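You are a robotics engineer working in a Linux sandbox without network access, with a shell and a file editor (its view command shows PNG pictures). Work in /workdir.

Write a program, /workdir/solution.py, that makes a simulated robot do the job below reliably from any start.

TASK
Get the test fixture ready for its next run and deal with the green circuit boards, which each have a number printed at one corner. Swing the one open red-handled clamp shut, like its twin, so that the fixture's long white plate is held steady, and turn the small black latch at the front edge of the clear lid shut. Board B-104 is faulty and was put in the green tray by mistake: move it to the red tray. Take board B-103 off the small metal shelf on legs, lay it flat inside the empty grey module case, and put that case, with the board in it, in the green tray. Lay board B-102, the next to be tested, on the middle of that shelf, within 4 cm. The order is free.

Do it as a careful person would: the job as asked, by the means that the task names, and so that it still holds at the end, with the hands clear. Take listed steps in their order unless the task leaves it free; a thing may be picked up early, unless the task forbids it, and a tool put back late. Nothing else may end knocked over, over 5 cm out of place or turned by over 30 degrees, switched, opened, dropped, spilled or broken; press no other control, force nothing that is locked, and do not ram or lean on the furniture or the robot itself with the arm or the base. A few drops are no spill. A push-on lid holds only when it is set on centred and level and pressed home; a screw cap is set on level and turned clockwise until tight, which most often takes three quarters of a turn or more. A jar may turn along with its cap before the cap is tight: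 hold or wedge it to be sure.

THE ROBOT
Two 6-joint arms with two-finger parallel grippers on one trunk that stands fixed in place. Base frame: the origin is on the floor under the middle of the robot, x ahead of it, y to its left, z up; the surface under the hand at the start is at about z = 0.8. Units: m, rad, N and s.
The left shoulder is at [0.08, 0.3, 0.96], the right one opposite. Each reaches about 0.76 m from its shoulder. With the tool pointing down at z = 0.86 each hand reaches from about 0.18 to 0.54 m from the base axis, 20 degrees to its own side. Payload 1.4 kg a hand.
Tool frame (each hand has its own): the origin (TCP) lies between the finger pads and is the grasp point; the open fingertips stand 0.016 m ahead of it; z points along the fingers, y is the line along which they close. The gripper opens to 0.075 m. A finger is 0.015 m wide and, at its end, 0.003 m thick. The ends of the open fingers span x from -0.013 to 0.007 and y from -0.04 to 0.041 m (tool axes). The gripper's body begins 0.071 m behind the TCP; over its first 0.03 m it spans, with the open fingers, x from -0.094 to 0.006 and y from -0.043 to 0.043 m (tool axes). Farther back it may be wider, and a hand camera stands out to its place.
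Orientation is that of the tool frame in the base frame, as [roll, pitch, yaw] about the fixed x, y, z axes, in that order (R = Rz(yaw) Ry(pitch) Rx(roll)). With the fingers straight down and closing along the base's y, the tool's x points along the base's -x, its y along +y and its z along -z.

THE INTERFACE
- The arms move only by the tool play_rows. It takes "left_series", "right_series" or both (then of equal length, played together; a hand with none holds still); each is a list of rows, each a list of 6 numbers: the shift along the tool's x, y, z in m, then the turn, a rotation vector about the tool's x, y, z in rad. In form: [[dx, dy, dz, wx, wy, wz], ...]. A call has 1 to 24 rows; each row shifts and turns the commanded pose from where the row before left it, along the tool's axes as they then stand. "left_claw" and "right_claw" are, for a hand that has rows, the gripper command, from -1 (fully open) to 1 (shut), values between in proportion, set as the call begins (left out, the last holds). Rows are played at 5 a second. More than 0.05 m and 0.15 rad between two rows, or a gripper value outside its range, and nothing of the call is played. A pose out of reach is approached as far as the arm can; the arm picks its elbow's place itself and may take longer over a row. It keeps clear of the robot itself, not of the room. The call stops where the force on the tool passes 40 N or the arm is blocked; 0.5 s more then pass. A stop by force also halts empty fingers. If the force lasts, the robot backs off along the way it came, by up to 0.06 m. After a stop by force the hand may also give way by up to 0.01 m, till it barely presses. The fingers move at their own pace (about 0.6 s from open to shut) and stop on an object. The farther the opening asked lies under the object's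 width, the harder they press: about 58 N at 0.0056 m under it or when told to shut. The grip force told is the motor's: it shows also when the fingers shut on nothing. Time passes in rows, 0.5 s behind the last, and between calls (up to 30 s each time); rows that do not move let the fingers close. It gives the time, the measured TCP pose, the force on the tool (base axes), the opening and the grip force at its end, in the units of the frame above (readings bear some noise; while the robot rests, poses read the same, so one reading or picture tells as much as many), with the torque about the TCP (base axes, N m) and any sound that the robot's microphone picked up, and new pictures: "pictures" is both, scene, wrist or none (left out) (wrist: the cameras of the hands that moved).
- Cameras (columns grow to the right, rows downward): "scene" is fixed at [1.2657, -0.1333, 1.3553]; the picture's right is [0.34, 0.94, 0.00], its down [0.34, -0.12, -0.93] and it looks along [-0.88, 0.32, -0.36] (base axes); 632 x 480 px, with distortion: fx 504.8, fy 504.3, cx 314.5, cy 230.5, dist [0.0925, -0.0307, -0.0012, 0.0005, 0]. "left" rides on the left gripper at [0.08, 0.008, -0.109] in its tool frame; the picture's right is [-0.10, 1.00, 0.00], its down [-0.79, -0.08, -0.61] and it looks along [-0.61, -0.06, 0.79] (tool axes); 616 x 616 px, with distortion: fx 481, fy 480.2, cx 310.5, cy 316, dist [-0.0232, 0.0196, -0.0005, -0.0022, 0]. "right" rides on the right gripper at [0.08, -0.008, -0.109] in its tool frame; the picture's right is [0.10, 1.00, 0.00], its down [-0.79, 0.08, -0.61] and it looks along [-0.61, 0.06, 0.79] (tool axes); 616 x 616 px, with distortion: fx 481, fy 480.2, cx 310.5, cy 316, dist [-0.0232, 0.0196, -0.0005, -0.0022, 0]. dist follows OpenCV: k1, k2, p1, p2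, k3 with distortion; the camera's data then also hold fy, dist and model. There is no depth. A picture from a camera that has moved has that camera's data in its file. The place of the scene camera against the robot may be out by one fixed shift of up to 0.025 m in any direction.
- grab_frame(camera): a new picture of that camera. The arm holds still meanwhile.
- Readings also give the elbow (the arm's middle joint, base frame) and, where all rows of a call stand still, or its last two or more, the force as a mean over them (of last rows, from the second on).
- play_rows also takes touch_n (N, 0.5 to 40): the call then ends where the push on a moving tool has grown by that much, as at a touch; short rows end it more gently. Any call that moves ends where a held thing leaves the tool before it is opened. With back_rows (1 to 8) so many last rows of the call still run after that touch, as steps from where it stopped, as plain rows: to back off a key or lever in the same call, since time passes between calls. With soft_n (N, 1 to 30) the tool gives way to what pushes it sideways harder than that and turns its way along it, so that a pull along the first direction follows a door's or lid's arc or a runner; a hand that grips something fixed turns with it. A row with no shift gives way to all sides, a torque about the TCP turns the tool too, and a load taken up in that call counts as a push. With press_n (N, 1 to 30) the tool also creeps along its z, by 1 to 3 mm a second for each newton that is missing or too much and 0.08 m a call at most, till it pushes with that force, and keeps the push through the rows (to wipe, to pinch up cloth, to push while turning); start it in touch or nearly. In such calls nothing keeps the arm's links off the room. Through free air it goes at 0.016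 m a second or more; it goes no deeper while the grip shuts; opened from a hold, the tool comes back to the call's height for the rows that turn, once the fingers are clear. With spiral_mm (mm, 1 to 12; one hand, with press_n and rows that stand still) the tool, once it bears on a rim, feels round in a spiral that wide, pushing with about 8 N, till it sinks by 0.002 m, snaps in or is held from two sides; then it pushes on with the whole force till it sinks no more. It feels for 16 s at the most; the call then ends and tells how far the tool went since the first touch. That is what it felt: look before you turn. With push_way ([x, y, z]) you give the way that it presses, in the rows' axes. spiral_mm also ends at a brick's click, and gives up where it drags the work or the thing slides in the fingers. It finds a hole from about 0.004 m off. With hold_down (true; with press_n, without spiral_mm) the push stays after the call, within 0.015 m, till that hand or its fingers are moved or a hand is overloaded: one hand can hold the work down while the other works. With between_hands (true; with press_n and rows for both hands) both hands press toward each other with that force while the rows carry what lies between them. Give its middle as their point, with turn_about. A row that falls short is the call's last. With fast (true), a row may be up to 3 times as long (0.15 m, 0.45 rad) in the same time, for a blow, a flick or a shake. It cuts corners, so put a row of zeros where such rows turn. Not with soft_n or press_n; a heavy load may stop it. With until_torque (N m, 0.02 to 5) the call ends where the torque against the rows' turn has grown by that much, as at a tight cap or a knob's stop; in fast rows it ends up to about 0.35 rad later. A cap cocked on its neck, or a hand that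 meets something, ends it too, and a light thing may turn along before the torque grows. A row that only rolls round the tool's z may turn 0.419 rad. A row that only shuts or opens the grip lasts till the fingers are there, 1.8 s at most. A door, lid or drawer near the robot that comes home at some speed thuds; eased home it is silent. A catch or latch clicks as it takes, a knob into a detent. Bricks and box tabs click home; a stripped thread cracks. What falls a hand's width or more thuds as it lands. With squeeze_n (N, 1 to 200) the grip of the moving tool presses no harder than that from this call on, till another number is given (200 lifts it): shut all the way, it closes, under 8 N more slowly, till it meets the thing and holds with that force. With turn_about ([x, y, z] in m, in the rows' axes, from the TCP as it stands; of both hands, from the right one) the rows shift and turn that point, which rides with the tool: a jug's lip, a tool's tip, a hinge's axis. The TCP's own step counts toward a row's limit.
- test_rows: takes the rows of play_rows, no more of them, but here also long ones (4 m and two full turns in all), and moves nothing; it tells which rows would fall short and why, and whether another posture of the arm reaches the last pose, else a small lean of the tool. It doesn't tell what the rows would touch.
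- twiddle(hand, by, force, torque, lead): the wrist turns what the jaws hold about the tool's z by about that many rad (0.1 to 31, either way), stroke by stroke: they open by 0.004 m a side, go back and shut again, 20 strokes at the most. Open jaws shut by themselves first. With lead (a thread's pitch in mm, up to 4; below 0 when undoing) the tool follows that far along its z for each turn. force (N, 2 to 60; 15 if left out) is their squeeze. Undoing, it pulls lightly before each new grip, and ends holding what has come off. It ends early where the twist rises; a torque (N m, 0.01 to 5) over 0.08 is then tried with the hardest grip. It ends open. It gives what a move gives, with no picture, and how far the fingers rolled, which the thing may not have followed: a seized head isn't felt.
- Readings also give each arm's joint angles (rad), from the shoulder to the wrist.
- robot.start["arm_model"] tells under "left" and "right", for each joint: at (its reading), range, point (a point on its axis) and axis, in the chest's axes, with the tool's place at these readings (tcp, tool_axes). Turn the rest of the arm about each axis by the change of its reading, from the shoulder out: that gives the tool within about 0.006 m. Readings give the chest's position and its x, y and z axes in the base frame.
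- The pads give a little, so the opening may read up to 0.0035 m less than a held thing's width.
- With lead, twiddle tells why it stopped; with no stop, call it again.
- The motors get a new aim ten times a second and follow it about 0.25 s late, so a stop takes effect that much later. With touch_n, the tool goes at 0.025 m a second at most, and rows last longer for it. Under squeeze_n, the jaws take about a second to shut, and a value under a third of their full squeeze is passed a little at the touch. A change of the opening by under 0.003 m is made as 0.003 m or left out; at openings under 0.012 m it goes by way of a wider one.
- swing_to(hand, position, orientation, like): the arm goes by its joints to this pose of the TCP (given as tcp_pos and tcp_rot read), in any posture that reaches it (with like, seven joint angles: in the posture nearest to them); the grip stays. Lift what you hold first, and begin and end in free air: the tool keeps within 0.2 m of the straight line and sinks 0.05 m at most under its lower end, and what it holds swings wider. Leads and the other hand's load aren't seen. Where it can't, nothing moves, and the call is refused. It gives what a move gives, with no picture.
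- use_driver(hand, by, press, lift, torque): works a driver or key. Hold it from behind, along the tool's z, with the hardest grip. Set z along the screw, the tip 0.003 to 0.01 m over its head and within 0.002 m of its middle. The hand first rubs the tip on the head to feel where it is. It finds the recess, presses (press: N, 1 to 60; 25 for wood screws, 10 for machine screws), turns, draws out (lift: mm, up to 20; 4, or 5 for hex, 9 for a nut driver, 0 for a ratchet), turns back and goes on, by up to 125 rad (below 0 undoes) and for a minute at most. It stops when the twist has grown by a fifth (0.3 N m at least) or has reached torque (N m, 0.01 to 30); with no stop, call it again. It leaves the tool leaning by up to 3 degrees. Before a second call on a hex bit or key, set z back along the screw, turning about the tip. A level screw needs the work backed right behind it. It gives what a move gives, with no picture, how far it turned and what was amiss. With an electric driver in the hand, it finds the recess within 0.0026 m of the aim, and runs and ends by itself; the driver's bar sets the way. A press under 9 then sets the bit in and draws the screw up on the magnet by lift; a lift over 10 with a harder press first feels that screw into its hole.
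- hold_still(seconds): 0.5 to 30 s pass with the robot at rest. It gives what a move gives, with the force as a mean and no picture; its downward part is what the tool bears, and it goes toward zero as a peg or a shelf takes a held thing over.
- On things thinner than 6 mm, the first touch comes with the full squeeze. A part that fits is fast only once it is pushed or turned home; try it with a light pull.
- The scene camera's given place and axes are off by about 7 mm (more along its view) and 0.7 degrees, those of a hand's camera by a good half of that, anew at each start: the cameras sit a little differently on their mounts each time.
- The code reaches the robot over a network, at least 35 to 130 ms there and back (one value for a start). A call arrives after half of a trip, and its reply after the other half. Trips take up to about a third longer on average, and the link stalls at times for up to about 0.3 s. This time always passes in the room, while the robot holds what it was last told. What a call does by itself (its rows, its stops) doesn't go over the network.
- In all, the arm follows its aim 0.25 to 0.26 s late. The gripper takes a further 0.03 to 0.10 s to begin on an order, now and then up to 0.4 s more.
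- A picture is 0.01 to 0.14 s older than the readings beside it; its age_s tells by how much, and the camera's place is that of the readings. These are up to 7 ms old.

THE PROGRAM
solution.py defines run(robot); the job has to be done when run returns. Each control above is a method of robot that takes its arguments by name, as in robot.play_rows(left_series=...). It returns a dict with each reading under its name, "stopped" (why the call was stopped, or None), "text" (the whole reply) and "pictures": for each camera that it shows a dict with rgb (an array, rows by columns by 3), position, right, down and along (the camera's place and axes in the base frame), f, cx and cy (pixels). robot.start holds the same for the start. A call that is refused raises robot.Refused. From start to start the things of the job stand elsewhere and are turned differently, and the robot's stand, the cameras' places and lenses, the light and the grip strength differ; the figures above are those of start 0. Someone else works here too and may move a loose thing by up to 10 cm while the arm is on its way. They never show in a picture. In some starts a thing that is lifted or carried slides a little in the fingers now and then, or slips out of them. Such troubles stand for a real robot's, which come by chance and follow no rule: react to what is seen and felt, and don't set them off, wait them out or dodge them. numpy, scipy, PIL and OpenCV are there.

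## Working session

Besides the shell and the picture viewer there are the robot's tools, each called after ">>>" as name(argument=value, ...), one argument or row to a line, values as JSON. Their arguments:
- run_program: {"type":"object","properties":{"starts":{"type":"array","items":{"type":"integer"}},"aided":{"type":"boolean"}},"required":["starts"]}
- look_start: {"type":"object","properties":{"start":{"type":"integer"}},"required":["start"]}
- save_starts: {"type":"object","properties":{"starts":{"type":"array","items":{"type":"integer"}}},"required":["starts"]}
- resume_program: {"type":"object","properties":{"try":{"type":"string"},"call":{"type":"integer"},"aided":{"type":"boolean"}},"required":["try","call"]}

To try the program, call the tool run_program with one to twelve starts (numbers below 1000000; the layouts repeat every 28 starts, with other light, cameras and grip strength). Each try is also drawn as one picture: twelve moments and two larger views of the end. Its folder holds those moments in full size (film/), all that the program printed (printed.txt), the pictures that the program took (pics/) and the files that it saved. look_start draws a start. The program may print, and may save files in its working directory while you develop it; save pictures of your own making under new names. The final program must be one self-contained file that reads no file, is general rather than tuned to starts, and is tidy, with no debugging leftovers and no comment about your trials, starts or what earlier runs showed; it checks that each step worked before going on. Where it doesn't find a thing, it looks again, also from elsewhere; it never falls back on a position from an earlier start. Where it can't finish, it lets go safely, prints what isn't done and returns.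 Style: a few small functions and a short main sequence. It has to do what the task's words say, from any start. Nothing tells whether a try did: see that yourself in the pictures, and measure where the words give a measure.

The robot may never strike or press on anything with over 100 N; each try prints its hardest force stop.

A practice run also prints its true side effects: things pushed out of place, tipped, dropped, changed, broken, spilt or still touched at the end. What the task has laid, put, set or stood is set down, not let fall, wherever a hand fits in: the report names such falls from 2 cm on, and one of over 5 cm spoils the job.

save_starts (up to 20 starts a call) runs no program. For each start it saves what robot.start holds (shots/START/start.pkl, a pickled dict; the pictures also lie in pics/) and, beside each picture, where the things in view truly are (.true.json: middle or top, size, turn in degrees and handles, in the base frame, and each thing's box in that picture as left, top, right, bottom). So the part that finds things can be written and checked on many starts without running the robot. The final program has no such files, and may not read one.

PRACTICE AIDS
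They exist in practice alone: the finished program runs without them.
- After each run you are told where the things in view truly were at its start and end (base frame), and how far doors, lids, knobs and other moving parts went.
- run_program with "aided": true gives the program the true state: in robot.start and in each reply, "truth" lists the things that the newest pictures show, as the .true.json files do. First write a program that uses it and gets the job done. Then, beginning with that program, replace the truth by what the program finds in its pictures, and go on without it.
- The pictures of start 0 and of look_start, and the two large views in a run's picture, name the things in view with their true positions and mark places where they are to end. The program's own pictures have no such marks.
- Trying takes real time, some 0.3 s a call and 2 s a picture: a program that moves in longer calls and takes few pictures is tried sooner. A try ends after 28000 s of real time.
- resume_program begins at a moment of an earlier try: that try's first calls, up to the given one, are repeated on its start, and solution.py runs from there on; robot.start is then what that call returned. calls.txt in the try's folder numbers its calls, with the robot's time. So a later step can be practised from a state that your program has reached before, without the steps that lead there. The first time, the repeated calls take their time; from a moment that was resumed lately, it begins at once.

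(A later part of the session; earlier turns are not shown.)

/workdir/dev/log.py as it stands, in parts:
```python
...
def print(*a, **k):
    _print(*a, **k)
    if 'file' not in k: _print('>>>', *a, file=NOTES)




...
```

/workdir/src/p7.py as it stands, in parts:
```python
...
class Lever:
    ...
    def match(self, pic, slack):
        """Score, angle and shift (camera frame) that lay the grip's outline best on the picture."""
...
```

```bash
cd /workdir; cat src/p6.py src/p7.py src/p8.py
```

```text
from p5 import *

Grip = namedtuple("Grip", "pose width cost")
BOARD_GRIPS = [(10, -3, 4, 90, 45.8, 0), (5, 3.2, 4, 0, 58.2, 1)]
CASE_GRIPS = [(61, 0, 3, 0, 26, 0), (-50.6, 0, 6, 90, 3.2, 0.5)]
YAWS = turn(2, np.arange(0, 360, 15) * DEG)


def grips(shape):
    """Ways to hold the shape, from rows of: fingertips' x, y, z (mm), azimuth (degrees), width (mm), cost."""
    return [Grip(shift(x / 1000, y / 1000, z / 1000 + 0.006 * abs(np.sin(tilt))) @ aim(azimuth * DEG + flip, tilt) @ shift(z=-0.016),
                 width / 1000, cost + (tilt / 0.6) ** 2)
            for x, y, z, azimuth, width, cost in (BOARD_GRIPS if shape is BOARD else CASE_GRIPS)
            for flip in (0, np.pi) for tilt in np.arange(-20, 61, 10) * DEG]


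def opening(grip):
    return grip.width + 0.014


def hover(T):
    return shift(z=0.03) @ T @ shift(z=-0.02)


def effort(arm, poses, gap, obstacles):
    """How awkward each tool pose is, coming from above; infinite where the hand can't get there."""
    reach = np.minimum(arm.solve(poses)[1], arm.solve(hover(poses))[1])
    cost, fine = np.full(reach.shape, np.inf), reach > 0.003
    fine[fine] = obstacles.room(arm, poses[fine], gap) > 0.001
    room = obstacles.room(arm, hover(poses[fine]), gap)
    cost[fine] = np.where(room > 0.004, 0.02 / reach[fine] + 0.01 / np.clip(room, 0.004, 0.03), np.inf)
    return cost


def efforts(world, shape, places, without=None):
    """The effort for each arm, grip and place of the shape."""
    return np.array([[effort(arm, places @ grip.pose, opening(grip), obstacles) + grip.cost / 2 for grip in grips(shape)]
                     for arm, obstacles in ((arm, world.obstacles(arm, without)) for arm in world.arms)])


def spots(world, name, shape):
    """Free places on the table, near both arms, to put a thing down for a while."""
    taken = Obstacles([(thing.pose, np.c_[thing.shape.boxes.min((0, 2)), thing.shape.boxes.max((0, 2))])
                       for other, thing in world.things.items() if other != name] + [(world.things["shelf"].pose, np.divide(STATION, 1000))])
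    places = np.array([shift(x, y, TABLE) @ yaw for x in np.arange(0.24, 0.45, 0.04) for y in np.arange(-0.32, 0.33, 0.04) for yaw in YAWS[::2]])
    return places[taken.distance(apply(places, shape.ends[:, 0])).min(1) > 0.015]


def plan(world, name, goals):
    """The arm and grip for the next move of a thing, and the spots to go by if it can't go straight to a goal."""
    thing = world.things[name]
    start, end = efforts(world, thing.shape, thing.pose[None])[..., 0], efforts(world, thing.shape, goals, name).min(-1)
    cost, between = start + end, None
    plan.dbg = [cost.min()]  #DEV
    if cost.min() > 6:
        places = spots(world, name, thing.shape)
        middle = efforts(world, thing.shape, places, name)
        onward = (middle + end[..., None]).min((0, 1))
        carry = sum(norm(places[:, :3, 3] - T[:3, 3], axis=1) for T in (thing.pose, goals[0]))
        relay = start[..., None] + middle + onward + 0.5 + 1.5 * carry
        plan.dbg.append((len(places), relay.min()))  #DEV
        if relay.min() < cost.min():
            cost, between = relay.min(-1), places[relay.min((0, 1)) < relay.min() + 0.3]
    if np.isinf(cost.min()):
        raise Trouble(f"no grip on {name} leads to its goal")
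    arm, grip = np.unravel_index(cost.argmin(), cost.shape)
    return world.arms[arm], grips(thing.shape)[grip], between


class Load:
    """A thing in the hand: its pose in the tool's frame, and whether the last picture showed it there."""

    def __init__(self, name, shape, where, grip):
        self.name, self.shape, self.pose, self.grip, self.seen = name, shape, where, grip, True


def lift(arm):
    start = arm.tool()
    arm.follow(np.concatenate([arm.between(start, shift(z=0.02) @ start, 0.007), arm.between(shift(z=0.02) @ start, hover(start), 0.01)]))


def pick(world, arm, name, grip):
    """Take a thing up, from where a last look shows it."""
    arm.open_to(opening(grip))
    world.travel(arm, hover(world.things[name].pose @ grip.pose))
    where = world.look(arm, name)
    if where is None or not alike(hover(where @ grip.pose), arm.tool(), 0.02, 0.2):
        raise Trouble("it is no longer where it was")
    arm.settle(shift(z=0.02) @ where @ grip.pose, 0.002)
    arm.settle(where @ grip.pose, 0.0015)
    arm.open_to(0)
    note("gripped", arm.gap * 1000, grip.width * 1000)  #DEV
    if not -0.0045 < arm.gap - grip.width < 0.002:
        arm.open_to(opening(grip))
        lift(arm)
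        raise Trouble("the grip missed")
    arm.held = Load(name, world.things.pop(name).shape, inv(arm.tool()) @ where, grip)
    lift(arm)
    world.look(arm)


def easiest(world, arm, goals):
    """The index of the goal for the held thing that the hand gets to best."""
    poses = goals @ inv(arm.held.pose)
    cost = effort(arm, poses, opening(arm.held.grip), world.obstacles(arm))
    if np.isinf(cost.min()):
        raise Trouble("the goal is out of reach with this grip")
    return (cost + 0.1 * norm(arm.solve(poses)[0] - arm.q, axis=1)).argmin()


def release(world, arm, z=None):
    held, arm.held = arm.held, None
    world.things[held.name] = Thing(held.shape, levelled(arm.tool() @ held.pose, z), 0.003)
    arm.open_to(opening(held.grip))
    lift(arm)
    world.look(arm, held.name)


def place(world, arm, support, places):
    """Set the held thing down at one of the places, which are given in its support's frame (None: the base frame)."""
    def target(height=0.):
        return shift(z=height) @ frame @ goal @ inv(arm.held.pose)

    frame = world.things[support].pose if support else np.eye(4)
    goal = places[easiest(world, arm, frame @ places)]
    world.travel(arm, hover(target()))
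    loose = support if support != "shelf" else None
    if world.look(arm, loose) is None and loose:
        raise Trouble(f"the {support} is no longer where it was")
    frame = world.seen.get(loose, frame)
    if not alike(hover(target()), arm.tool(), 0.02, 0.2):
        goal = places[easiest(world, arm, frame @ places)]
        world.travel(arm, hover(target()))
    arm.settle(target(0.02), 0.002)
    for _ in range(3 if support == "case" else 0):
        frame = frame if world.look(arm, support) is None else world.seen[support]
        if alike(at(np.r_[target()[:2, 3], arm.tool()[2, 3]], target()), arm.tool(), 0.0008, 0.015):
            break
        arm.settle(target(0.018), 0.0007)
    arm.settle(target(-0.001), 0.0025)
    world.look(arm, loose)  #DEV
    release(world, arm)


def let_go(world, name):
    """After a trouble: set down what is still held, or note that it fell."""
    for arm in world.arms:
        if arm.held:
            world.look(arm)
            if arm.held.seen:
                place(world, arm, None, spots(world, name, arm.held.shape))
            else:
                release(world, arm, TABLE)


def bring(world, name, support, places, tolerance):
    """Bring a thing to one of the places in its support's frame (None: the base frame), unless it is there."""
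    for _ in range(7):
        try:
            for wanted in (support, name):
                if wanted and wanted not in world.seen:
                    world.find(wanted)
            goals = world.things[support].pose @ places if support else places
            off = six(inv(goals) @ world.things[name].pose)
            if ((norm(off[:, :2], axis=1) < tolerance) & (abs(off[:, 2]) < 0.004) & (abs(off[:, 5]) < 0.2)).any():
                return True
            arm, grip, between = plan(world, name, goals)
            note("PLAN", name, arm.side, grip.width, np.arccos(-grip.pose[2, 2]) / DEG, between is not None, plan.dbg)  #DEV
            pick(world, arm, name, grip)
            place(world, arm, *((support, places) if between is None else (None, between)))
        except Trouble as trouble:
            print(f"{name}: {trouble}")
            let_go(world, name)
            world.seen = {}
    return False


def ready_case(world):
    """Move the empty case to where a board goes in well, if it doesn't lie so."""
    now = efforts(world, BOARD, world.things["case"].pose @ CASE_FLOOR @ YAWS[::12]).min()
    note("case ease", now)  #DEV
    if now < 1.35:
        return True
    places = spots(world, "case", CASE)
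    ease = np.min([efforts(world, BOARD, places @ CASE_FLOOR @ flip, "case")[:, :len(grips(BOARD)) // 2] for flip in YAWS[::12]], (0, 1, 2))
    ease += 1.5 * norm(places[:, :3, 3] - world.things["case"].pose[:3, 3], axis=1)
    return bring(world, "case", None, places[ease < ease.min() + 0.15], 0.02)
from p6 import *

Design = namedtuple("Design", "frame open key spheres contact corner strain")
LEVERS = {"clamp": Design(shift(.19, .131, -.061) @ turn(1, -90 * DEG), 58 * DEG, (4, -4, 0, 0),
                          [(55, -10.2, 0, 1), (55, 0.2, 0, 1), (55, -5, -4, 1), (55, -5, 4, 1), (84.3, -5, 0, 8.3)], (78, 3.3, -4), (93, 4), (.012, .035, .003)),
          "latch": Design(shift(.0875, -.28, -.021) @ turn(2, np.pi), 90 * DEG, (-0.6, -0.6, -0.6, 1.2),
                          [(x, y, z, 2.2) for x in (-3.6, 20.3) for y in (-.5, .5) for z in (-3.3, 3.3)], (18, 2.7, -5), (23, 5.5), (.008, .022, .012))}
CIRCLE = turn(2, np.arange(0, 360, 15) * DEG)[:, :3, 0]
GAP = 0.008


def outline_kernel(points):
    """A filter for the contrast across the hull of points (px from its middle)."""
    mask = cv2.fillConvexPoly(np.zeros((483, 483), np.float32), cv2.convexHull(np.int32(48 * points + 16 * 241)), 1, shift=4)
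    mask = cv2.resize(mask, (161, 161), interpolation=cv2.INTER_AREA)
    kernel = mask - cv2.GaussianBlur(mask, (0, 0), 3)
    return 2 * kernel / abs(kernel).sum()


class Lever:
    """A handle that turns about its frame's z axis and is shut at the angle zero."""

    def __init__(self, name, shelf):
        self.name, self.design, self.shelf = name, LEVERS[name], shelf
        self.frame, self.angle, self.pushed, self.watcher = shelf.pose @ self.design.frame, self.design.open, False, None

    def match(self, pic, slack):
        """Score, angle and shift (camera frame) that lay the grip's outline best on the picture."""
        key = np.clip(pic.rgb / pic.white @ self.design.key[:3] + self.design.key[3], 0, 1).astype(np.float32)
        spheres, found = np.divide(self.design.spheres, 1000), []
        angles, twists = (np.arange(-4 * DEG, self.design.open + 0.1, 2 * DEG), [0]) if self.pushed else ([self.angle], (-0.06, 0, 0.06))
        for angle, twist in product(angles, twists):
            centres = apply(inv(pic.camera()) @ self.frame @ turn(2, angle), spheres[:, :3])
            middle = centres.mean(0)
            window = cv2.getRectSubPix(key, (301, 301), tuple(pic.project(middle)))
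            aside = np.moveaxis(np.mgrid[-70:71, -70:71][::-1], 0, -1) / np.diag(pic.K)[:2] * middle[2]
            for depth in np.linspace(-1.5, 1.5, 13) * slack:
                away = middle / norm(middle) * depth
                rim = pic.project(centres + away + CIRCLE[:, None] * spheres[:, 3:]).reshape(-1, 2) - pic.project(middle)
                score = cv2.matchTemplate(window, outline_kernel(rim @ turn(2, twist)[:2, :2]), cv2.TM_CCORR) - 0.015 * ((aside ** 2).sum(2) + depth ** 2) / slack ** 2
                found.append((score.max(), angle, away + (*aside.reshape(-1, 2)[score.argmax()], 0)))
        return max(found, key=lambda f: f[0])

    def measure(self, world, arm):
        """Take a picture, and correct the lever's place and angle and the arm's calibration by it."""
        pic = arm.picture()
        score, angle, offset = self.match(pic, 0.005 if arm is self.watcher else 0.01)
        note("lever", self.name, score, angle / DEG, pic.camera()[:3, :3] @ offset * 1000, lever_truth(self, pic, angle, offset))  #DEV
        if score < 0.25:
            raise Trouble(f"the {self.name} is not to be seen")
        seen, whitening = shift(*offset) @ inv(pic.camera()) @ self.frame, np.c_[np.eye(3), np.cross(np.eye(3), self.design.frame[:3, 3]).T]
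        world.sightings.append(Sighting(arm, pic.q, self.shelf, seen @ inv(self.design.frame), whitening / 0.005))
        calibrate(world.sightings, (10, 4, 3))
        self.frame = at((pic.camera() @ seen)[:3, 3], self.shelf.pose @ self.design.frame)
        self.angle, self.watcher = max(angle, 0), arm

    def pushing(self, turns, angles, gap=0.):
        """For each orientation and angle: the tool pose with the shut fingers a gap behind the grip, and how far they overhang it."""
        frames, (x, y, z), (end, top) = self.frame @ turn(2, angles), self.design.contact, self.design.corner
        local, finger = at((0, 0, 0), inv(frames) @ turns[..., None, :, :]), np.array(finger_points(0))[:, :3] - (0, 0, 16)
        points, tip = apply(local, finger), finger[:, 2] == 0
        z = z - points[..., tip, 2].min(-1)
        lead = np.where((points[..., 0] < end - x) & (points[..., 2] < top - z[..., None]) | tip, points[..., 1], np.inf).min(-1)
        place = np.stack([np.full_like(z, x), y - lead + 1000 * gap, z], -1) / 1000
        return frames @ at(place, local) @ shift(z=-0.016), (points[..., tip, 1].min(-1) - lead) / 1000

    def behind(self, turned, angle):
        return self.pushing(turned, [angle], GAP)[0][0]


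def drawn_back(T):
    return T @ shift(-0.015, 0, -0.07)


def plan_push(world, lever, arms):
    """The arm and orientation that push the lever best, and the angle as far as which they reach."""
    swing, tilt, roll = (grid.ravel() * DEG for grid in np.meshgrid(np.arange(-42, 43, 6), np.arange(30, 97, 6), np.arange(-105, 106, 15)))
    angles, options = np.linspace(lever.angle, 0, 6), []
    for arm in arms:
        turns = aim(bearing(arm, lever.frame[:3, 3]) + swing, tilt, roll)
        poses, overhang = lever.pushing(turns, np.r_[angles[0], angles], np.r_[GAP, 0 * angles])
        reach, room = arm.solve(poses)[1], world.obstacles(arm, lever.name).room(arm, poses, 0, spare=0.008)
        fine = np.logical_and.accumulate((room > 0.001) & (world.obstacles(arm).room(arm, drawn_back(poses[:, :1]), 0) > MARGIN), 1)
        cost = np.where(fine, 0.05 / (reach + 0.01) + 0.01 / np.minimum(room, 0.02), 0).max(1) + 10 * (~fine).sum(1)
        cost += 250 * overhang.max(1) + 3 * turns[:, :3, 2] @ lever.frame[:3, 2] + norm(arm.solve(poses[:, 0])[0] - arm.q, axis=1) * 0.2
        best = cost.argmin()
        note("push option", arm.side, cost[best], np.array([swing, tilt, roll])[:, best] / DEG, reach[best] * 1000, np.maximum(room[best] * 1000, -99), overhang[best] * 1000)  #DEV
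        options.append((cost[best], arm, turns[best], angles[fine[best, 1:]]))
    _, arm, turned, reached = min(options, key=lambda option: option[0])
    if len(reached) < 2:
        raise Trouble(f"the {lever.name} is out of reach")
    return arm, turned, reached[-1]


def push(arm, lever, turned, end):
    """Lead the shut fingers along the lever's arc, aiming ahead by what holds them back; returns whether its stop was felt."""
    angles, gaps = np.r_[np.linspace(lever.angle, end, 12), np.zeros(0 if end else 8)], np.r_[np.zeros(12), np.full(0 if end else 8, -0.014)]
    aimed, ahead, strain, stopped = arm.tool()[:3, 3], np.zeros(3), np.array(lever.design.strain), False
    for gap, T, axes in zip(gaps, lever.pushing(turned, angles, gaps)[0], (lever.frame @ turn(2, angles))[:, :3, :3]):
        arm.shove(T[:3, 3] + axes @ ahead - aimed)
        aimed, short = T[:3, 3] + axes @ ahead, (T - arm.tool())[:3, 3] @ axes
        note("stroke", short * 1000, ahead * 1000, LAST['reply'][arm.side + '_wrist_force'] @ axes, sounds())  #DEV
        stopped = gap < 0 and ahead[1] <= -strain[1]
        if stopped:
            break
        ahead = np.clip(ahead + 0.7 * short, -strain, strain)
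    arm.shove(lever.behind(turned, end)[:3, 3] - aimed)
    return stopped


def shut(world, name):
    """Push a lever until it is felt and seen to be at its stop."""
    lever = Lever(name, world.things["shelf"])
    for attempt in range(8):
        try:
            arm = plan_push(world, lever, world.arms)[0]
            if arm is not lever.watcher:
                grip = apply(lever.frame @ turn(2, lever.angle), np.divide(lever.design.contact, 1000))
                world.travel(arm, best_view(arm, grip, 0.25, world.obstacles(arm), 0.5 * (attempt % 3 - 1) * (attempt > 0))[1])
                lever.measure(world, arm)
            _, turned, _ = plan_push(world, lever, [arm])
            arm.open_to(0)
            world.travel(arm, drawn_back(lever.behind(turned, lever.angle)))
            lever.measure(world, arm)
            _, turned, end = plan_push(world, lever, [arm])
            world.travel(arm, drawn_back(lever.behind(turned, lever.angle)))
            arm.settle(lever.behind(turned, lever.angle), 0.002)
            lever.pushed = True
            stopped = push(arm, lever, turned, end)
            arm.go(drawn_back(arm.tool()), 0.012)
            lever.measure(world, arm)
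            if stopped and lever.angle < 7 * DEG:
                return True
        except Trouble as trouble:
            print(f"{name}: {trouble}")
            lever.watcher = None
    return False
from p6 import *


def run(robot):
    world = World(robot)
    world.survey()
    note({n: t.pose[:3, 3] * 1000 for n, t in world.things.items()})  #DEV
    print(bring(world, "B-104", "red tray", TRAY_FLOOR @ YAWS, 0.03))
    world.find("case")
    print(ready_case(world))
    print(bring(world, "B-103", "case", CASE_FLOOR @ YAWS[::12], 0.005))
    del world.things["B-103"]
    world.things["case"].shape = FULL_CASE
    print(bring(world, "case", "green tray", TRAY_FLOOR @ YAWS[[0, 1, 2, 10, 11, 12, 13, 14, 22, 23]] @ shift(-0.006), 0.025))
    print(bring(world, "B-102", "shelf", YAWS, 0.02))
    world.travel(world.busy[0], home(world.busy[0]))
```

```bash
cd /workdir; cat dev/log.py dev/e6.py dev/show.py dev/lev.py dev/u.py; cat dev/t33.py; ls runs runs/012*; cat py
```

```text
import pickle, time
LOG = []
np.set_printoptions(precision=1, suppress=True, linewidth=200)
LAST = {}
NOTES = open('notes.txt', 'w')
_print = print


def print(*a, **k):
    _print(*a, **k)
    if 'file' not in k: _print('>>>', *a, file=NOTES)




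def note(*a):
    a = [f"{x.score:.2f}/{x.share:.2f}" if isinstance(x, Fit) else f"{x:.3g}" if isinstance(x, float) else x for x in a]
    print(f"[{LAST.get('n', 0)}]", *a, file=NOTES, flush=True)


def true_poses():
    tr = LAST.get('truth') or []
    tr = tr['things'] if isinstance(tr, dict) else tr
    out = []
    for t in tr:
        n = t['name']
        if n == 'circuit board' and 'yaw' in t: out.append((BOARD, pose(t['centre'][:2] + [t['centre'][2] - .009], [0, 0, t['yaw'] * DEG]), t['tilt']))
        if n == 'grey module case' and 'yaw' in t: out.append((CASE, pose(t['centre'][:2] + [t['centre'][2] - .0073], [0, 0, (t['yaw'] + 90) * DEG]) @ shift(-.0085), t['tilt']))
        if n in ('pass tray', 'reject tray'): out.append((GREEN_TRAY if n[0] == 'p' else RED_TRAY, pose(t['centre'][:2] + [.8], [0, 0, (t['yaw'] + 90) * DEG]), 0))
        if n == 'pick-off shelf': out.append((SHELF, shift(*t['top']) @ shift(y=-.011), 0))
    return out


def versus(shape, T):
    c = [(norm(P[:3, 3] - T[:3, 3]), shape.nearest_twin(P, T), tilt) for s, P, tilt in true_poses() if s is shape or (s is CASE and shape is FULL_CASE)]
    if not c: return ''
    d, P, tilt = min(c, key=lambda c: c[0])
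    return f"{(T - P)[:3, 3] * 1000}{six(inv(P) @ levelled(T))[5] / DEG:.1f}" + (f" tilt{tilt}" if tilt else '')


def report(world, pic, fits, wanted):
    arm = pic.arm
    line = [f"{n} {f.score:.2f}/{f.share:.2f}{versus(world.things[n].shape, world.seen[n])}" for n, f in fits.items()]
    if arm.held:
        T = arm.tool() @ arm.held.pose
        line.append(f"HELD tilt {np.arccos(min(T[2, 2], 1)) / DEG:.1f} {versus(arm.held.shape, T)}")
    note(f"look#{len(LOG) - 1}", arm.side[0], wanted, '|', ' | '.join(line))
    LOG[-1].update(wanted=wanted, errors=arm.errors, mount=arm.mount, q=arm.q, gap=arm.gap, held=arm.held and (SHAPES.index(arm.held.shape), arm.held.pose),
                   things={n: (SHAPES.index(t.shape), t.pose) for n, t in world.things.items()}, fits={n: tuple(f) for n, f in fits.items()})


SHAPES = [BOARD, CASE, FULL_CASE, SHELF, GREEN_TRAY, RED_TRAY]
_picture = Arm.picture


def picture(self):
    pic = _picture(self)
    LOG[-1].update(errors=self.errors, mount=self.mount, q=self.q, gap=self.gap)
    return pic


Arm.picture = picture


class Spy:
    def __init__(s, robot): s.robot, s.start, s.Refused = robot, robot.start, robot.Refused

    def __getattr__(s, name):
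        def call(**k):
            r = getattr(s.robot, name)(**k); LAST['n'] = LAST.get('n', 0) + 1
            if name == 'grab_frame':
                LAST['truth'] = r.get('truth'); d = dict(r['pictures'][k['camera']]); d['rgb'] = cv2.imencode('.png', d['rgb'])[1]
                LOG.append(dict(side=k['camera'], data=d, truth=r.get('truth'), call=LAST['n']))
            else: LAST['reply'] = r
            if r.get('stopped'): note('STOPPED', r['text'][:400])
            return r
        return call


_run = run


def run(robot):
    t0 = time.time()
    try: _run(Spy(robot))
    finally:
        note('real', time.time() - t0, 'sim', LAST.get('reply', {}).get('time'))
        pickle.dump(dict(log=LOG, start=dict(robot.start)), open('log.pkl', 'wb'))


def lever_true(name):
    tr = LAST.get('truth') or []
    tr = tr['things'] if isinstance(tr, dict) else tr
    return next((t for t in tr if t['name'] == ('lid latch' if name == 'latch' else 'console-side clamp lever')), None)


def lever_truth(lever, pic, angle, offset):
    t = lever_true(lever.name); F = pose(pic.camera()[:3, :3] @ offset) @ lever.frame
    LOG[-1].update(lever=(lever.name, F, angle, lever.frame))
    return f"#{len(LOG) - 1} " + ('' if t is None else f"TRUE {t['now']} err {(F[:3, 3] - t['pivot'] - (0, 0, .049 * (lever.name == 'latch'))) * 1000}")


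def sounds():
    r = LAST['reply']
    return [l for l in r['text'].split('\n') if not l.startswith(('left_', 'right_', 'time', 'chest'))]
def _run(robot):
    world = World(robot)
    world.survey()
    world.find("B-102"); world.find("case"); world.find("B-103")
    for name in LEVERS: print(name, shut(world, name))
    world.travel(world.busy[0], home(world.busy[0]))
"""show.py run idx... : pictures of a run with the model drawn in"""
from u import *
from p5 import *
SHAPES=[BOARD,CASE,FULL_CASE,SHELF,GREEN_TRAY,RED_TRAY]
def getlog(run):
    return pickle.load(open(glob.glob(f'/workdir/runs/{run}*/log.pkl')[0],'rb'))
def restore(D,i):
    l=D['log'][i]; a=Arm(Fake(D['start']),l['side']); a.errors,a.mount,a.q,a.gap=l['errors'],l['mount'],l['q'],l['gap']
    if l.get('held'): a.held=Thing(SHAPES[l['held'][0]],l['held'][1])
    d=dict(l['data']); d['rgb']=cv2.imdecode(d['rgb'],1)
    return Picture(d,a),{n:Thing(SHAPES[s],T) for n,(s,T) in l.get('things',{}).items()},l
def wire(im,pic,shape,T,col):
    if T[2,3]<.03: return
    for a,b in pic.project(apply(T,shape.ends.reshape(-1,3))).reshape(-1,2,2):
        if abs(a).max()<2000 and abs(b).max()<2000: cv2.line(im,tuple((a*16).astype(int)),tuple(((a+(b-a)*.4)*16).astype(int)),col,1,cv2.LINE_AA,4)
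if __name__=='__main__':
    D=getlog(sys.argv[1]); ims=[]; raw='raw' in sys.argv; idx=[int(i) for i in sys.argv[2:] if i!='raw']
    for i in idx:
        pic,things,l=restore(D,i); im=pic.rgb[...,::-1].astype(np.uint8).copy()
        if not raw:
            for n,t in things.items(): wire(im,pic,t.shape,inv(pic.camera())@t.pose,(0,255,0) if n in l['fits'] else (0,128,255))
            if pic.arm.held: wire(im,pic,pic.arm.held.shape,inv(pic.arm.lens())@pic.arm.held.pose,(255,0,255))
        ims.append(im[:440])
    mont(ims,min(3,len(ims)),labels=idx)
"""lev.py run idx... : lever pictures with the fitted outline"""
from show import *
from p7 import *
ims=[];lab=[]
for a in sys.argv[1:]:
    if not a.isdigit(): D=getlog(a); continue
    pic,_,l=restore(D,int(a)); im=pic.rgb[...,::-1].astype(np.uint8).copy(); n,F,ang,F0=l['lever']
    S=np.divide(LEVERS[n].spheres,1000); c=apply(inv(pic.camera())@F@turn(2,ang),S[:,:3]); rim=pic.project(c+CIRCLE[:,None]*S[:,3:])
    cv2.polylines(im,[cv2.convexHull(np.int32(16*rim.reshape(-1,2)))],True,(0,255,0),1,cv2.LINE_AA,4); ims.append(im[:330,100:520]); lab.append(a)
mont(ims,min(4,len(ims)),labels=lab)
import sys,json,pickle,time,glob; sys.path.insert(0,'/workdir/src'); sys.path.append('/workdir/dev')
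from p1 import *
from mont import mont
np.set_printoptions(precision=2,suppress=True,linewidth=200)
def tcp(d,s): return pose(d[s+'_tcp_pos'],Rotation.from_euler('xyz',d[s+'_tcp_rot']).as_rotvec())
def campose(data): return pose(data['position'],Rotation.from_matrix(np.c_[data['right'],data['down'],data['along']]).as_rotvec())
def draw(pic,im=None):
    im=pic.rgb[...,::-1].astype(np.uint8).copy() if im is None else im
    for a,b,w in zip(*pic.dbg,pic.dbgw): cv2.line(im,tuple((a*16).astype(int)),tuple((b*16).astype(int)),(0,int(255*w),255-int(255*w)),1,cv2.LINE_AA,4)
    return im
def things_of(st):
    out=[]
    for c in('scene','left','right'):
        for t in json.load(open(f'/workdir/shots/{st%28}/pics/000_{c}.true.json'))['things']:
            if not any(t['name']==o['name'] and t.get('centre')==o.get('centre') for o in out): out.append(t)
    return out
def truth_poses(things):
    P={}; g=[t for t in things if t['name']=='pass tray']
    for t in things:
        n=t['name']
        if n=='grey module case': P['case']=pose(t['centre'][:2]+[t['foot_top_z'][0]],[0,0,(t['yaw']+90)*DEG])@shift(-.0085)
        if n in('pass tray','reject tray'): P['green tray' if n[0]=='p' else 'red tray']=pose(t['centre'][:2]+[.8],[0,0,(t['yaw']+90)*DEG])
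        if n=='pick-off shelf': P['shelf']=shift(*t['top'])@shift(y=-.011)
        if n=='circuit board':
            z=t['foot_top_z'][0]; P['B-103' if z>.9 else 'B-104' if z>.802 else 'B-102']=pose(t['centre'][:2]+[z],[0,0,t['yaw']*DEG])
    return P
from p2 import *
class Fake:
    def __init__(s,start): s.start=start
def load(st,run='005'):
    D=pickle.load(open(f'/workdir/runs/{run}_start{st}/log.pkl','rb')); arms={s:Arm(Fake(D['start']),s) for s in('left','right')}
    return D,arms
from u import *
import p7
from p7 import *
p7.note=lambda *a: print('  ',*[f'{x:.2f}' if isinstance(x,float) else x for x in a])
np.set_printoptions(precision=0)
D,_=load(4)
for dx,dy in((0,0),(0,-.05),(0,-.1),(.05,-.15),(0,-.2),(0,-.3),(0,-.4)):
    w=World(Fake(D['start'])); w.things['shelf']=Thing(SHELF,shift(.59+dx,.215+dy,.961))
    for n in LEVERS:
        t=time.time(); print(dx,dy,n)
        try: plan_push(w,Lever(n,w.things['shelf']),w.arms)
        except Trouble as e: print(e)
    print(time.time()-t)
runs:
003_start0
004_start11
004_start12
005_start1
005_start13
005_start2
005_start3
005_start35
005_start4
005_start44
005_start8
006_start4
007_start0
007_start4
008_start4
008_start7
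009_start3
010_start1
010_start4
011_start1
011_start2
011_start3
012_start1
012_start2
012_start3

runs/012_start1:
calls.txt
film
film.png
log.pkl
notes.txt
pics
printed.txt
solution.py

runs/012_start2:
calls.txt
film
film.png
log.pkl
notes.txt
pics
printed.txt
solution.py

runs/012_start3:
calls.txt
film
film.png
log.pkl
notes.txt
pics
printed.txt
solution.py
#!/bin/bash
cd /workdir; OMP_NUM_THREADS=1 OPENBLAS_NUM_THREADS=1 python3 -W ignore "$@"
```

View /workdir/start0/pics/000_scene.png

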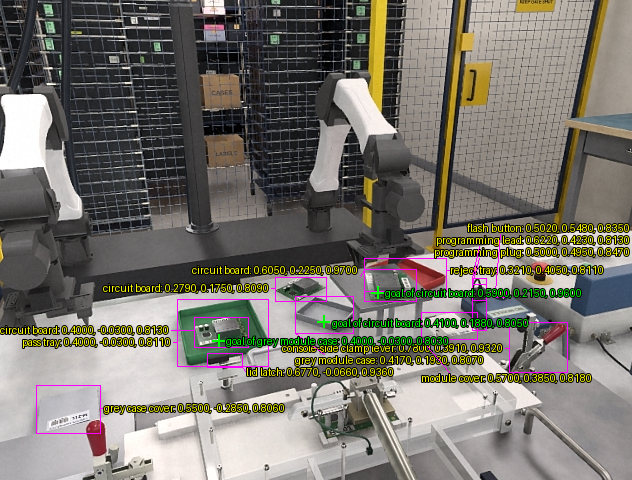

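```bash
cd /workdir; for s in 1 2 3; do echo "== $s"; grep -v "stroke\|settle" runs/012_start$s/notes.txt | cut -c1-210 | head -32; done
```

```text
== 1
[44] look#20 r B-102 | case 0.46/0.38[-5.4 -2.3  0.5]-0.7 | B-102 0.72/0.62[-5.4 -0.9  0.5]0.1
[46] look#21 r case | case 0.50/0.72[-4.6 -1.9  1. ]-0.5
[49] look#22 l B-103 | B-103 0.52/0.54[ 8.6 -4.7  0.6]-1.3
[49] push option left 1.29 [-12.  84.  45.] [19.1 18.7 17.5 15.9 13.9 11.8  9.7] [ 9.9 16.7 31.3 43.8 38.6 33.5 29.1] [2.8 2.8 2.4 1.6 0.7 0.  0. ]
[49] push option right 67.9 [ -42.   96. -105.] [-264.5 -260.7 -253.7 -245.1 -235.2 -224.5 -213.8] [-99. -99. -99. -99. -99. -99. -99.] [0.1 0.1 0.  0.  0.  0.  0. ]
[51] lever clamp 0.734 58 [3.  3.3 6.3] #23 TRUE 58.0 err [-4.1 -7.2  6.3]
[51] push option left 0.844 [-6. 90. 45.] [32.9 32.2 30.3 27.5 24.  20.2 15.9] [ 6.4 13.2 27.7 39.3 33.6 27.7 22.3] [2.3 2.3 2.  0.6 0.  0.  0. ]
[54] lever clamp 0.5 58 [ 7.1  7.1 -3.1] #24 TRUE 58.0 err [ 2.9 -0.   2.5]
[54] push option left 67.5 [-30.  90.  60.] [-22.9 -21.3 -18.5 -15.1 -11.4  -7.5  -3.4] [-99. -99. -99. -99. -99. -99. -99.] [0. 0. 0. 0. 0. 0. 0.]
>>> clamp: the clamp is out of reach
[54] push option left 67.5 [-30.  90.  60.] [-22.9 -21.3 -18.5 -15.1 -11.4  -7.5  -3.4] [-99. -99. -99. -99. -99. -99. -99.] [0. 0. 0. 0. 0. 0. 0.]
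[54] push option right 68.1 [-42.  96. -90.] [-289.8 -285.5 -277.8 -268.  -256.4 -243.2 -229.4] [-99. -99. -99. -99. -99. -99. -99.] [0.9 0.9 0.9 0.9 0.8 0.7 1. ]
>>> clamp: the clamp is out of reach
[54] push option left 67.5 [-30.  90.  60.] [-22.9 -21.3 -18.5 -15.1 -11.4  -7.5  -3.4] [-99. -99. -99. -99. -99. -99. -99.] [0. 0. 0. 0. 0. 0. 0.]
[54] push option right 68.1 [-42.  96. -90.] [-289.8 -285.5 -277.8 -268.  -256.4 -243.2 -229.4] [-99. -99. -99. -99. -99. -99. -99.] [0.9 0.9 0.9 0.9 0.8 0.7 1. ]
>>> clamp: the clamp is out of reach
[54] push option left 67.5 [-30.  90.  60.] [-22.9 -21.3 -18.5 -15.1 -11.4  -7.5  -3.4] [-99. -99. -99. -99. -99. -99. -99.] [0. 0. 0. 0. 0. 0. 0.]
[54] push option right 68.1 [-42.  96. -90.] [-289.8 -285.5 -277.8 -268.  -256.4 -243.2 -229.4] [-99. -99. -99. -99. -99. -99. -99.] [0.9 0.9 0.9 0.9 0.8 0.7 1. ]
>>> clamp: the clamp is out of reach
[54] push option left 67.5 [-30.  90.  60.] [-22.9 -21.3 -18.5 -15.1 -11.4  -7.5  -3.4] [-99. -99. -99. -99. -99. -99. -99.] [0. 0. 0. 0. 0. 0. 0.]
[54] push option right 68.1 [-42.  96. -90.] [-289.8 -285.5 -277.8 -268.  -256.4 -243.2 -229.4] [-99. -99. -99. -99. -99. -99. -99.] [0.9 0.9 0.9 0.9 0.8 0.7 1. ]
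>>> clamp: the clamp is out of reach
[54] push option left 67.5 [-30.  90.  60.] [-22.9 -21.3 -18.5 -15.1 -11.4  -7.5  -3.4] [-99. -99. -99. -99. -99. -99. -99.] [0. 0. 0. 0. 0. 0. 0.]
[54] push option right 68.1 [-42.  96. -90.] [-289.8 -285.5 -277.8 -268.  -256.4 -243.2 -229.4] [-99. -99. -99. -99. -99. -99. -99.] [0.9 0.9 0.9 0.9 0.8 0.7 1. ]
>>> clamp: the clamp is out of reach
[54] push option left 67.5 [-30.  90.  60.] [-22.9 -21.3 -18.5 -15.1 -11.4  -7.5  -3.4] [-99. -99. -99. -99. -99. -99. -99.] [0. 0. 0. 0. 0. 0. 0.]
[54] push option right 68.1 [-42.  96. -90.] [-289.8 -285.5 -277.8 -268.  -256.4 -243.2 -229.4] [-99. -99. -99. -99. -99. -99. -99.] [0.9 0.9 0.9 0.9 0.8 0.7 1. ]
>>> clamp: the clamp is out of reach
[54] push option left 67.5 [-30.  90.  60.] [-22.9 -21.3 -18.5 -15.1 -11.4  -7.5  -3.4] [-99. -99. -99. -99. -99. -99. -99.] [0. 0. 0. 0. 0. 0. 0.]
[54] push option right 68.1 [-42.  96. -90.] [-289.8 -285.5 -277.8 -268.  -256.4 -243.2 -229.4] [-99. -99. -99. -99. -99. -99. -99.] [0.9 0.9 0.9 0.9 0.8 0.7 1. ]
>>> clamp: the clamp is out of reach
>>> clamp False
== 2
[44] look#20 r B-102 | case 0.44/0.37[-11.    0.8   0.1]0.5 | B-102 0.78/0.62[-10.9  -0.2   0.3]-0.1
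[46] look#21 r case | case 0.46/0.72[-11.7   0.2   0.5]0.3
[48] look#22 r B-103 | shelf 0.60/0.75[-12.   -0.5   0.5]-0.5 | B-103 0.72/0.52[-8.5  1.4 -1.2]-0.3
[48] push option left -0.0607 [-12.  72.  90.] [36.1 36.4 36.8 37.4 38.2 34.9 29.2] [22.1 28.9 42.  41.  37.2 34.4 28.6] [0. 0. 0. 0. 0. 0. 0.]
[48] push option right 67.6 [-42.  96.  60.] [-80.8 -77.6 -71.7 -64.4 -56.4 -47.8 -38.8] [-99. -99. -99. -99. -99. -99. -99.] [0. 0. 0. 0. 0. 0. 0.]
[52] lever clamp 0.676 58 [-1.6  1.7  8.8] #23 TRUE 58.0 err [-12.3  -0.6   8.9]
[52] push option left -0.318 [-6. 72. 90.] [40.4 40.6 41.  41.6 39.8 33.8 27.5] [21.3 26.4 35.5 33.  31.7 32.  19.5] [0. 0. 0. 0. 0. 0. 0.]
[55] lever clamp 0.535 58 [2.2 8.4 2.7] #24 TRUE 58.0 err [-10.2   7.4   6. ]
[55] push option left -0.663 [-6. 72. 90.] [39.9 40.1 40.5 41.1 40.4 34.4 28.3] [20.2 25.1 36.  34.8 32.9 32.3 23. ] [0. 0. 0. 0. 0. 0. 0.]
[81] lever clamp 0.696 26 [-5.1  0.9  2.3] #25 TRUE 25.9 err [-16.5   6.1   5.9]
[81] push option left -1.2 [-6. 96. 45.] [59.2 60.9 62.5 61.9 59.6 57.2 54.7] [25.6 30.  33.2 31.9 30.8 26.6 22. ] [0. 0. 0. 0. 0. 0. 0.]
[81] push option right 67.8 [-36.  90. -90.] [-112.7 -108.  -104.   -99.8  -95.4  -91.   -86.4] [-99. -99. -99. -99. -99. -99. -99.] [0. 0. 0. 0. 0. 0. 0.]
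[81] push option left -1.2 [-6. 96. 45.] [59.2 60.9 62.5 61.9 59.6 57.2 54.7] [25.6 30.  33.2 31.9 30.8 26.6 22. ] [0. 0. 0. 0. 0. 0. 0.]
[83] lever clamp 0.555 26 [ 9.1 -5.5 -7.7] #26 TRUE 25.9 err [-7.1 -0.6 -3.4]
[83] push option left -1.11 [-6. 90. 60.] [57.  54.7 52.6 50.4 48.1 45.6 43.1] [32.2 34.1 32.2 30.5 29.1 27.5 23.4] [0. 0. 0. 0. 0. 0. 0.]
[109] lever clamp 0.611 0 [ 1.3 -2.3  4.1] #27 TRUE -0.0 err [-7.  -2.6  1.9]
>>> clamp True
[109] push option left 69.6 [-42.  30. -15.] [-355.7 -350.1 -349.1 -346.1 -340.8 -334.6 -329.2] [-99. -99. -99. -99. -99. -99. -99.] [2.2 2.2 3.2 3.8 4.1 4.9 6.8]
[109] push option right 3.14 [ 30.  48. -45.] [30.6 37.9 42.5 48.8 54.5 60.6 65.9] [ 5.   6.4  9.8 15.1 20.5 26.  29. ] [5.8 5.8 5.9 3.8 3.3 2.7 1.8]
[113] lever latch 0.533 90 [ 7.   3.3 -3.1] #28 TRUE 90.0 err [-6.   4.1 -1.8]
[113] push option right 5.61 [ 30.  54. -45.] [47.8 55.1 59.8 66.3 72.1 78.4 83.9] [ 2.2  2.2  4.3  9.1 14.5 20.2 24.4] [6.6 6.6 6.1 3.9 3.3 2.6 1.6]
[116] lever latch 0.474 90 [0.3 1.6 1.8] #29 TRUE 90.0 err [-5.6  5.2  0.3]
[116] push option right 3.62 [ 30.  48. -45.] [25.2 32.5 37.1 43.5 49.2 55.3 60.7] [ 3.8  3.8  6.7 11.3 16.6 22.1 24.5] [5.8 5.8 5.9 3.8 3.3 2.7 1.8]
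[136] lever latch 0.517 0 [ 2.6  0.7 -1.3] #30 TRUE -0.0 err [-3.4  5.1 -1.2]
>>> latch True
[137] real 145 sim 230
== 3
[44] look#20 r B-102 | case 0.51/0.47[-7.7  3.   0.2]-0.1 | B-102 0.77/0.60[-7.9  1.7  0.7]-0.1
[46] look#21 r case | case 0.56/0.72[-6.9  0.8  0.9]-0.4
[48] look#22 r B-103 | shelf 0.70/0.62[-6.  -2.4 -0.1]-0.2 | B-103 0.70/0.59[-3.5 -1.8 -0.1]0.2
[48] push option left 13.7 [ 18.  84. -90.] [25.6 24.1 21.1 16.6 10.8  4.1 -3.2] [  2.3   8.6  21.3  23.9  15.4   4.9 -99. ] [1.  1.  0.8 0.4 0.1 0.  0. ]
[48] push option right 8.14 [   6.   72. -105.] [-2.5 -0.9  1.3  4.7  9.1 14.  18.4] [ 4.4 10.2 16.5 19.4 18.2 19.6 19.1] [5.2 5.2 5.  4.6 4.  3.1 2.1]
[50] lever clamp 0.603 58 [ 2.6 -1.2  0.8] #23 TRUE 58.0 err [-2.8 -4.2  1.6]
[50] push option right 67.5 [-36.  96.  60.] [-21.5 -18.7 -13.6  -7.5  -1.    5.9  13. ] [-99.  -99.  -99.  -99.   15.1   6.4  -2.7] [0. 0. 0. 0. 0. 0. 0.]
>>> clamp: the clamp is out of reach
[50] push option left 14.6 [ 18.  84. -90.] [22.8 21.4 18.3 13.8  8.1  1.4 -5.9] [  2.6   9.   19.5  22.5  14.7   4.4 -99. ] [1.1 1.1 0.8 0.4 0.1 0.  0. ]
[50] push option right 67.5 [-36.  96.  60.] [-21.5 -18.7 -13.6  -7.5  -1.    5.9  13. ] [-99.  -99.  -99.  -99.   15.1   6.4  -2.7] [0. 0. 0. 0. 0. 0. 0.]
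[56] lever clamp 0.7 58 [ 1.9 -2.7 11.8] #24 TRUE 58.0 err [-1.1 -7.1 13.1]
[56] push option left 13.8 [ 18.  84. -90.] [24.  22.5 19.5 15.   9.2  2.6 -4.7] [  2.6   8.9  21.2  23.9  15.2   4.8 -99. ] [1.1 1.1 0.8 0.4 0.1 0.  0. ]
[60] lever clamp 0.536 58 [-1.2  2.1 -1.5] #25 TRUE 58.0 err [-5.8 -2.1 -0.3]
[60] push option left 13.8 [ 18.  84. -90.] [25.8 24.4 21.3 16.9 11.1  4.5 -2.8] [ 2.   8.2 21.5 23.8 15.8  5.1 -3.4] [1.1 1.1 0.8 0.5 0.1 0.  0. ]
[77] lever clamp 0.536 10 [-5.9  1.6  2.9] #26 TRUE 9.2 err [-11.2  -1.    3.3]
[77] push option left 0.808 [  12.   90. -105.] [16.1 12.9 11.9 10.8  9.7  8.6  7.4] [22.3 22.7 21.1 19.4 17.8 16.2 14.6] [0. 0. 0. 0. 0. 0. 0.]
[77] push option right 0.991 [-24.  84.  60.] [14.2 17.4 18.4 19.4 20.4 21.4 22.5] [17.4 14.7 14.3 13.8 13.4 12.9 12.4] [2.9 2.9 2.9 2.9 2.9 2.8 2.8]
[77] push option left 0.808 [  12.   90. -105.] [16.1 12.9 11.9 10.8  9.7  8.6  7.4] [22.3 22.7 21.1 19.4 17.8 16.2 14.6] [0. 0. 0. 0. 0. 0. 0.]
[79] lever clamp 0.526 10 [-3.5  2.7  0.4] #27 TRUE 9.2 err [-13.9   1.    2.9]
[79] push option left 0.177 [  12.   90. -105.] [20.6 17.4 16.3 15.3 14.2 13.  11.9] [21.9 23.3 22.1 20.4 18.8 17.1 15.4] [0. 0. 0. 0. 0. 0. 0.]
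[105] lever clamp 0.592 2 [ 2.3  0.2 -1.2] #28 TRUE 1.9 err [-10.6   1.    1.1]
[105] push option left 0.467 [  12.   84. -105.] [13.2  9.9  9.7  9.4  9.2  9.   8.7] [29.8 24.8 24.5 24.3 24.  23.7 23.5] [0. 0. 0. 0. 0. 0. 0.]
[105] push option right 0.895 [-24.  84.  60.] [16.4 19.6 19.8 20.  20.3 20.5 20.7] [14.8 11.8 11.7 11.6 11.5 11.4 11.3] [2.8 2.8 2.8 2.8 2.8 2.8 2.8]
[105] push option left 0.467 [  12.   84. -105.] [13.2  9.9  9.7  9.4  9.2  9.   8.7] [29.8 24.8 24.5 24.3 24.  23.7 23.5] [0. 0. 0. 0. 0. 0. 0.]
[107] lever clamp 0.551 4 [-1.8 -3.1  3.1] #29 TRUE 1.9 err [-12.1  -2.4   4.2]
[107] push option left 0.41 [  12.   90. -105.] [16.  12.7 12.2 11.8 11.3 10.9 10.4] [23.1 17.4 16.8 16.1 15.5 14.9 14.3] [0. 0. 0. 0. 0. 0. 0.]
[132] lever clamp 0.548 4 [ 3.5  0.1 -2.6] #30 TRUE 1.9 err [-8.3 -2.1  1. ]
[132] push option left 0.929 [  12.   84. -105.] [11.6  8.3  7.9  7.4  6.9  6.5  6. ] [29.3 24.4 24.  23.5 23.  22.5 22. ] [0. 0. 0. 0. 0. 0. 0.]
[132] push option right 1.09 [-24.  84.  60.] [14.2 17.5 17.9 18.3 18.7 19.1 19.5] [14.4 11.5 11.3 11.2 11.  10.8 10.6] [2.8 2.8 2.8 2.8 2.8 2.8 2.8]
[132] push option left 0.929 [  12.   84. -105.] [11.6  8.3  7.9  7.4  6.9  6.5  6. ] [29.3 24.4 24.  23.5 23.  22.5 22. ] [0. 0. 0. 0. 0. 0. 0.]
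[134] lever clamp 0.518 4 [-5.   1.8  3.3] #31 TRUE 1.9 err [-13.3  -0.2   4.3]
[134] push option left 0.111 [  12.   90. -105.] [18.1 14.8 14.3 13.9 13.4 13.  12.5] [24.5 18.7 18.1 17.4 16.8 16.2 15.6] [0. 0. 0. 0. 0. 0. 0.]
```

```bash
cd /workdir; python3 - <<'E'
import re
for s,lo,hi in((2,55,109),(3,60,105)):
    print('start',s)
    for l in open(f'runs/012_start{s}/notes.txt'):
        m=re.match(r'\[(\d+)\] (stroke|settle) (.*)',l)
        if m and lo<=int(m[1])<=hi:
            g=re.findall(r'\[([^\]]*)\]',m[3])
            f=lambda x:' '.join('%3.0f'%float(v) for v in x.split())
            print(m[1],m[2][:3],' | '.join(f(x) for x in g[:3 if m[2]=='stroke' else 1]),'CLICK' if 'heard' in l else '')
E
./py dev/lev.py 012_start2 23 24 25 26 012_start3 25 26 27 28
```

```text
start 2
57 set   1   2  -2 
58 set   1   1  -1 
59 str   6  -9  -2 |   0   0   0 |  -1   2  -2 
60 str   1   1  -1 |   4  -6  -1 |  -0   2  -2 
61 str   2  -4  -2 |   5  -6  -2 |  -1   3   0 
62 str   4  -6  -2 |   7  -8  -3 |  -1   3   2 
63 str   2  -1  -3 |  10 -13  -3 |  -3   4   1 
64 str   1   4  -4 |  11 -14  -3 |  -3   2   1 
65 str  -1   3  -4 |  12 -11  -3 |  -1   2   2 
66 str  -1   5  -6 |  11  -9  -3 |  -2   2   2 
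67 str  -5   4  -6 |  10  -5  -3 |  -1   3   5 
68 str -14   3  -5 |   7  -2  -3 |   1   3   5 
69 str -11   1  -4 |  -3   0  -3 |   1   3   7 
70 str  -4  -1  -5 | -10   1  -3 |   1   2   3 
71 str  -5  -1  -2 | -12   0  -3 |  -1   4   9 
72 str  -6  -0  -2 | -12  -0  -3 |  -0   4   8 
73 str  -6   1  -3 | -12  -1  -3 |   1   4   8 
74 str  -4   1  -3 | -12   0  -3 |   1   2   3 
75 str  -4   1  -3 | -12   1  -3 |   0   1   3 
76 str  -4   1  -3 | -12   2  -3 |  -0   2   3 
77 str  -4   1  -3 | -12   3  -3 |   0   1   4 
78 str  -4   1  -3 | -12   4  -3 |   0   0   2 
85 set  -1  -3  -1 
86 set  -0  -3  -3 
87 set   0   1  -4 
88 set  -0   1  -4 
89 str   2  -7  -0 |   0   0   0 |   0   2   6 
90 str  -3  -1   0 |   1  -5  -0 |  -2   2   0 
91 str  -2  -2   0 |  -1  -6  -0 |  -1   2   2 
92 str  -3  -0   0 |  -2  -7   0 |  -0   2   5 
93 str  -3  -3   0 |  -4  -8   0 |   1   2   4 
94 str  -8   5  -0 |  -7 -10   0 |   1   2   7 
95 str  -6   1   0 | -12  -6   0 |   2   3   8 
96 str  -7  -2   0 | -12  -6   0 |   2   4   6 
97 str  -7  -1  -0 | -12  -7   0 |   2   3   7 
98 str  -9   3  -0 | -12  -8   0 |   2   2   7 
99 str  -9  -0  -0 | -12  -6   0 |   2   3   7 
100 str  -6  -2   0 | -12  -6   0 |   1   4   8 
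101 str  -8 -12   4 | -12  -7   0 |   3   8  16 
102 str  -8 -11   3 | -12 -15   3 |   2   5   4 
103 str  -8  -8   2 | -12 -23   3 |   0   4   4 CLICK
104 str  -8  -8   2 | -12 -28   3 |   1  10  19 
105 str  -8  -7   2 | -12 -34   3 |   2  14  26 
106 str  -7  -8   2 | -12 -35   3 |   1  12  24 
start 3
62 set   0  -0   2 
63 str  -1  -6   1 |   0   0   0 |   4   1   8 
64 str   0  -5   2 |  -1  -4   1 |   2   1   7 
65 str   4  -9   1 |  -1  -8   2 |   2   2   5 
66 str  10 -12  -1 |   2 -14   2 |  -0   3   3 
67 str   8 -11  -0 |   9 -23   2 |  -1   4   5 
68 str  -5  14  -1 |  12 -30   2 |   3   4   9 
69 str  -7   9  -0 |   8 -21   1 |   3   3   8 
70 str  -3   4  -0 |   4 -14   1 |   3   4   8 
71 str  -4   1   1 |   2 -11   0 |   4   4   9 
72 str  -2  -0   1 |  -1 -11   1 |   1   5  10 
73 str  -0   0   1 |  -3 -11   2 |   2   5  10 
74 str   0  -1   1 |  -3 -11   3 |   1   5  10 
81 set   0   3  -1 
82 set   0  -0  -2 
83 str  -3   0  -0 |   0   0   0 |   3   4   9 
84 str  -2   0  -1 |  -2   0  -0 |   1   4   9 
85 str   1   0  -0 |  -3   1  -1 |   2   4   9 
86 str  -0  -1   1 |  -2   1  -1 |   1   3   9 
87 str   1  -0   0 |  -2   0  -0 |   2   5   9 
88 str   0   0  -0 |  -2   0  -0 |   2   4   9 
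89 str  -1   0  -0 |  -2   0  -0 |   2   4  10 
90 str  -0  -1   0 |  -2   0  -0 |   1   4   8 
91 str   0  -0   0 |  -2  -0  -0 |   1   5  10 
92 str  -0  -0   0 |  -2  -0  -0 |   2   5  10 
93 str   1   0  -0 |  -3  -1  -0 |   1   5  10 
94 str  -1   1   0 |  -2  -0  -0 |   1   1   2 
95 str   1  -1   0 |  -3   0   0 |   2   8  14 
96 str  -1   1   0 |  -2   0   0 |  -1  -4  -9 
97 str   1   1   0 |  -2   1   0 |  -0  -2  -4 
98 str  15   1  -0 |  -2   1   0 |  -1  -4  -5 
99 str   8   0  -1 |   9   2   0 |  -2  -4  -9 
100 str   6   0  -1 |  12   2  -0 |  -2   1   2 
101 str   6   0  -1 |  12   2  -1 |  -1   6  10 
102 str  -9   1  -0 |  12   3  -2 |   1   3   6 
```

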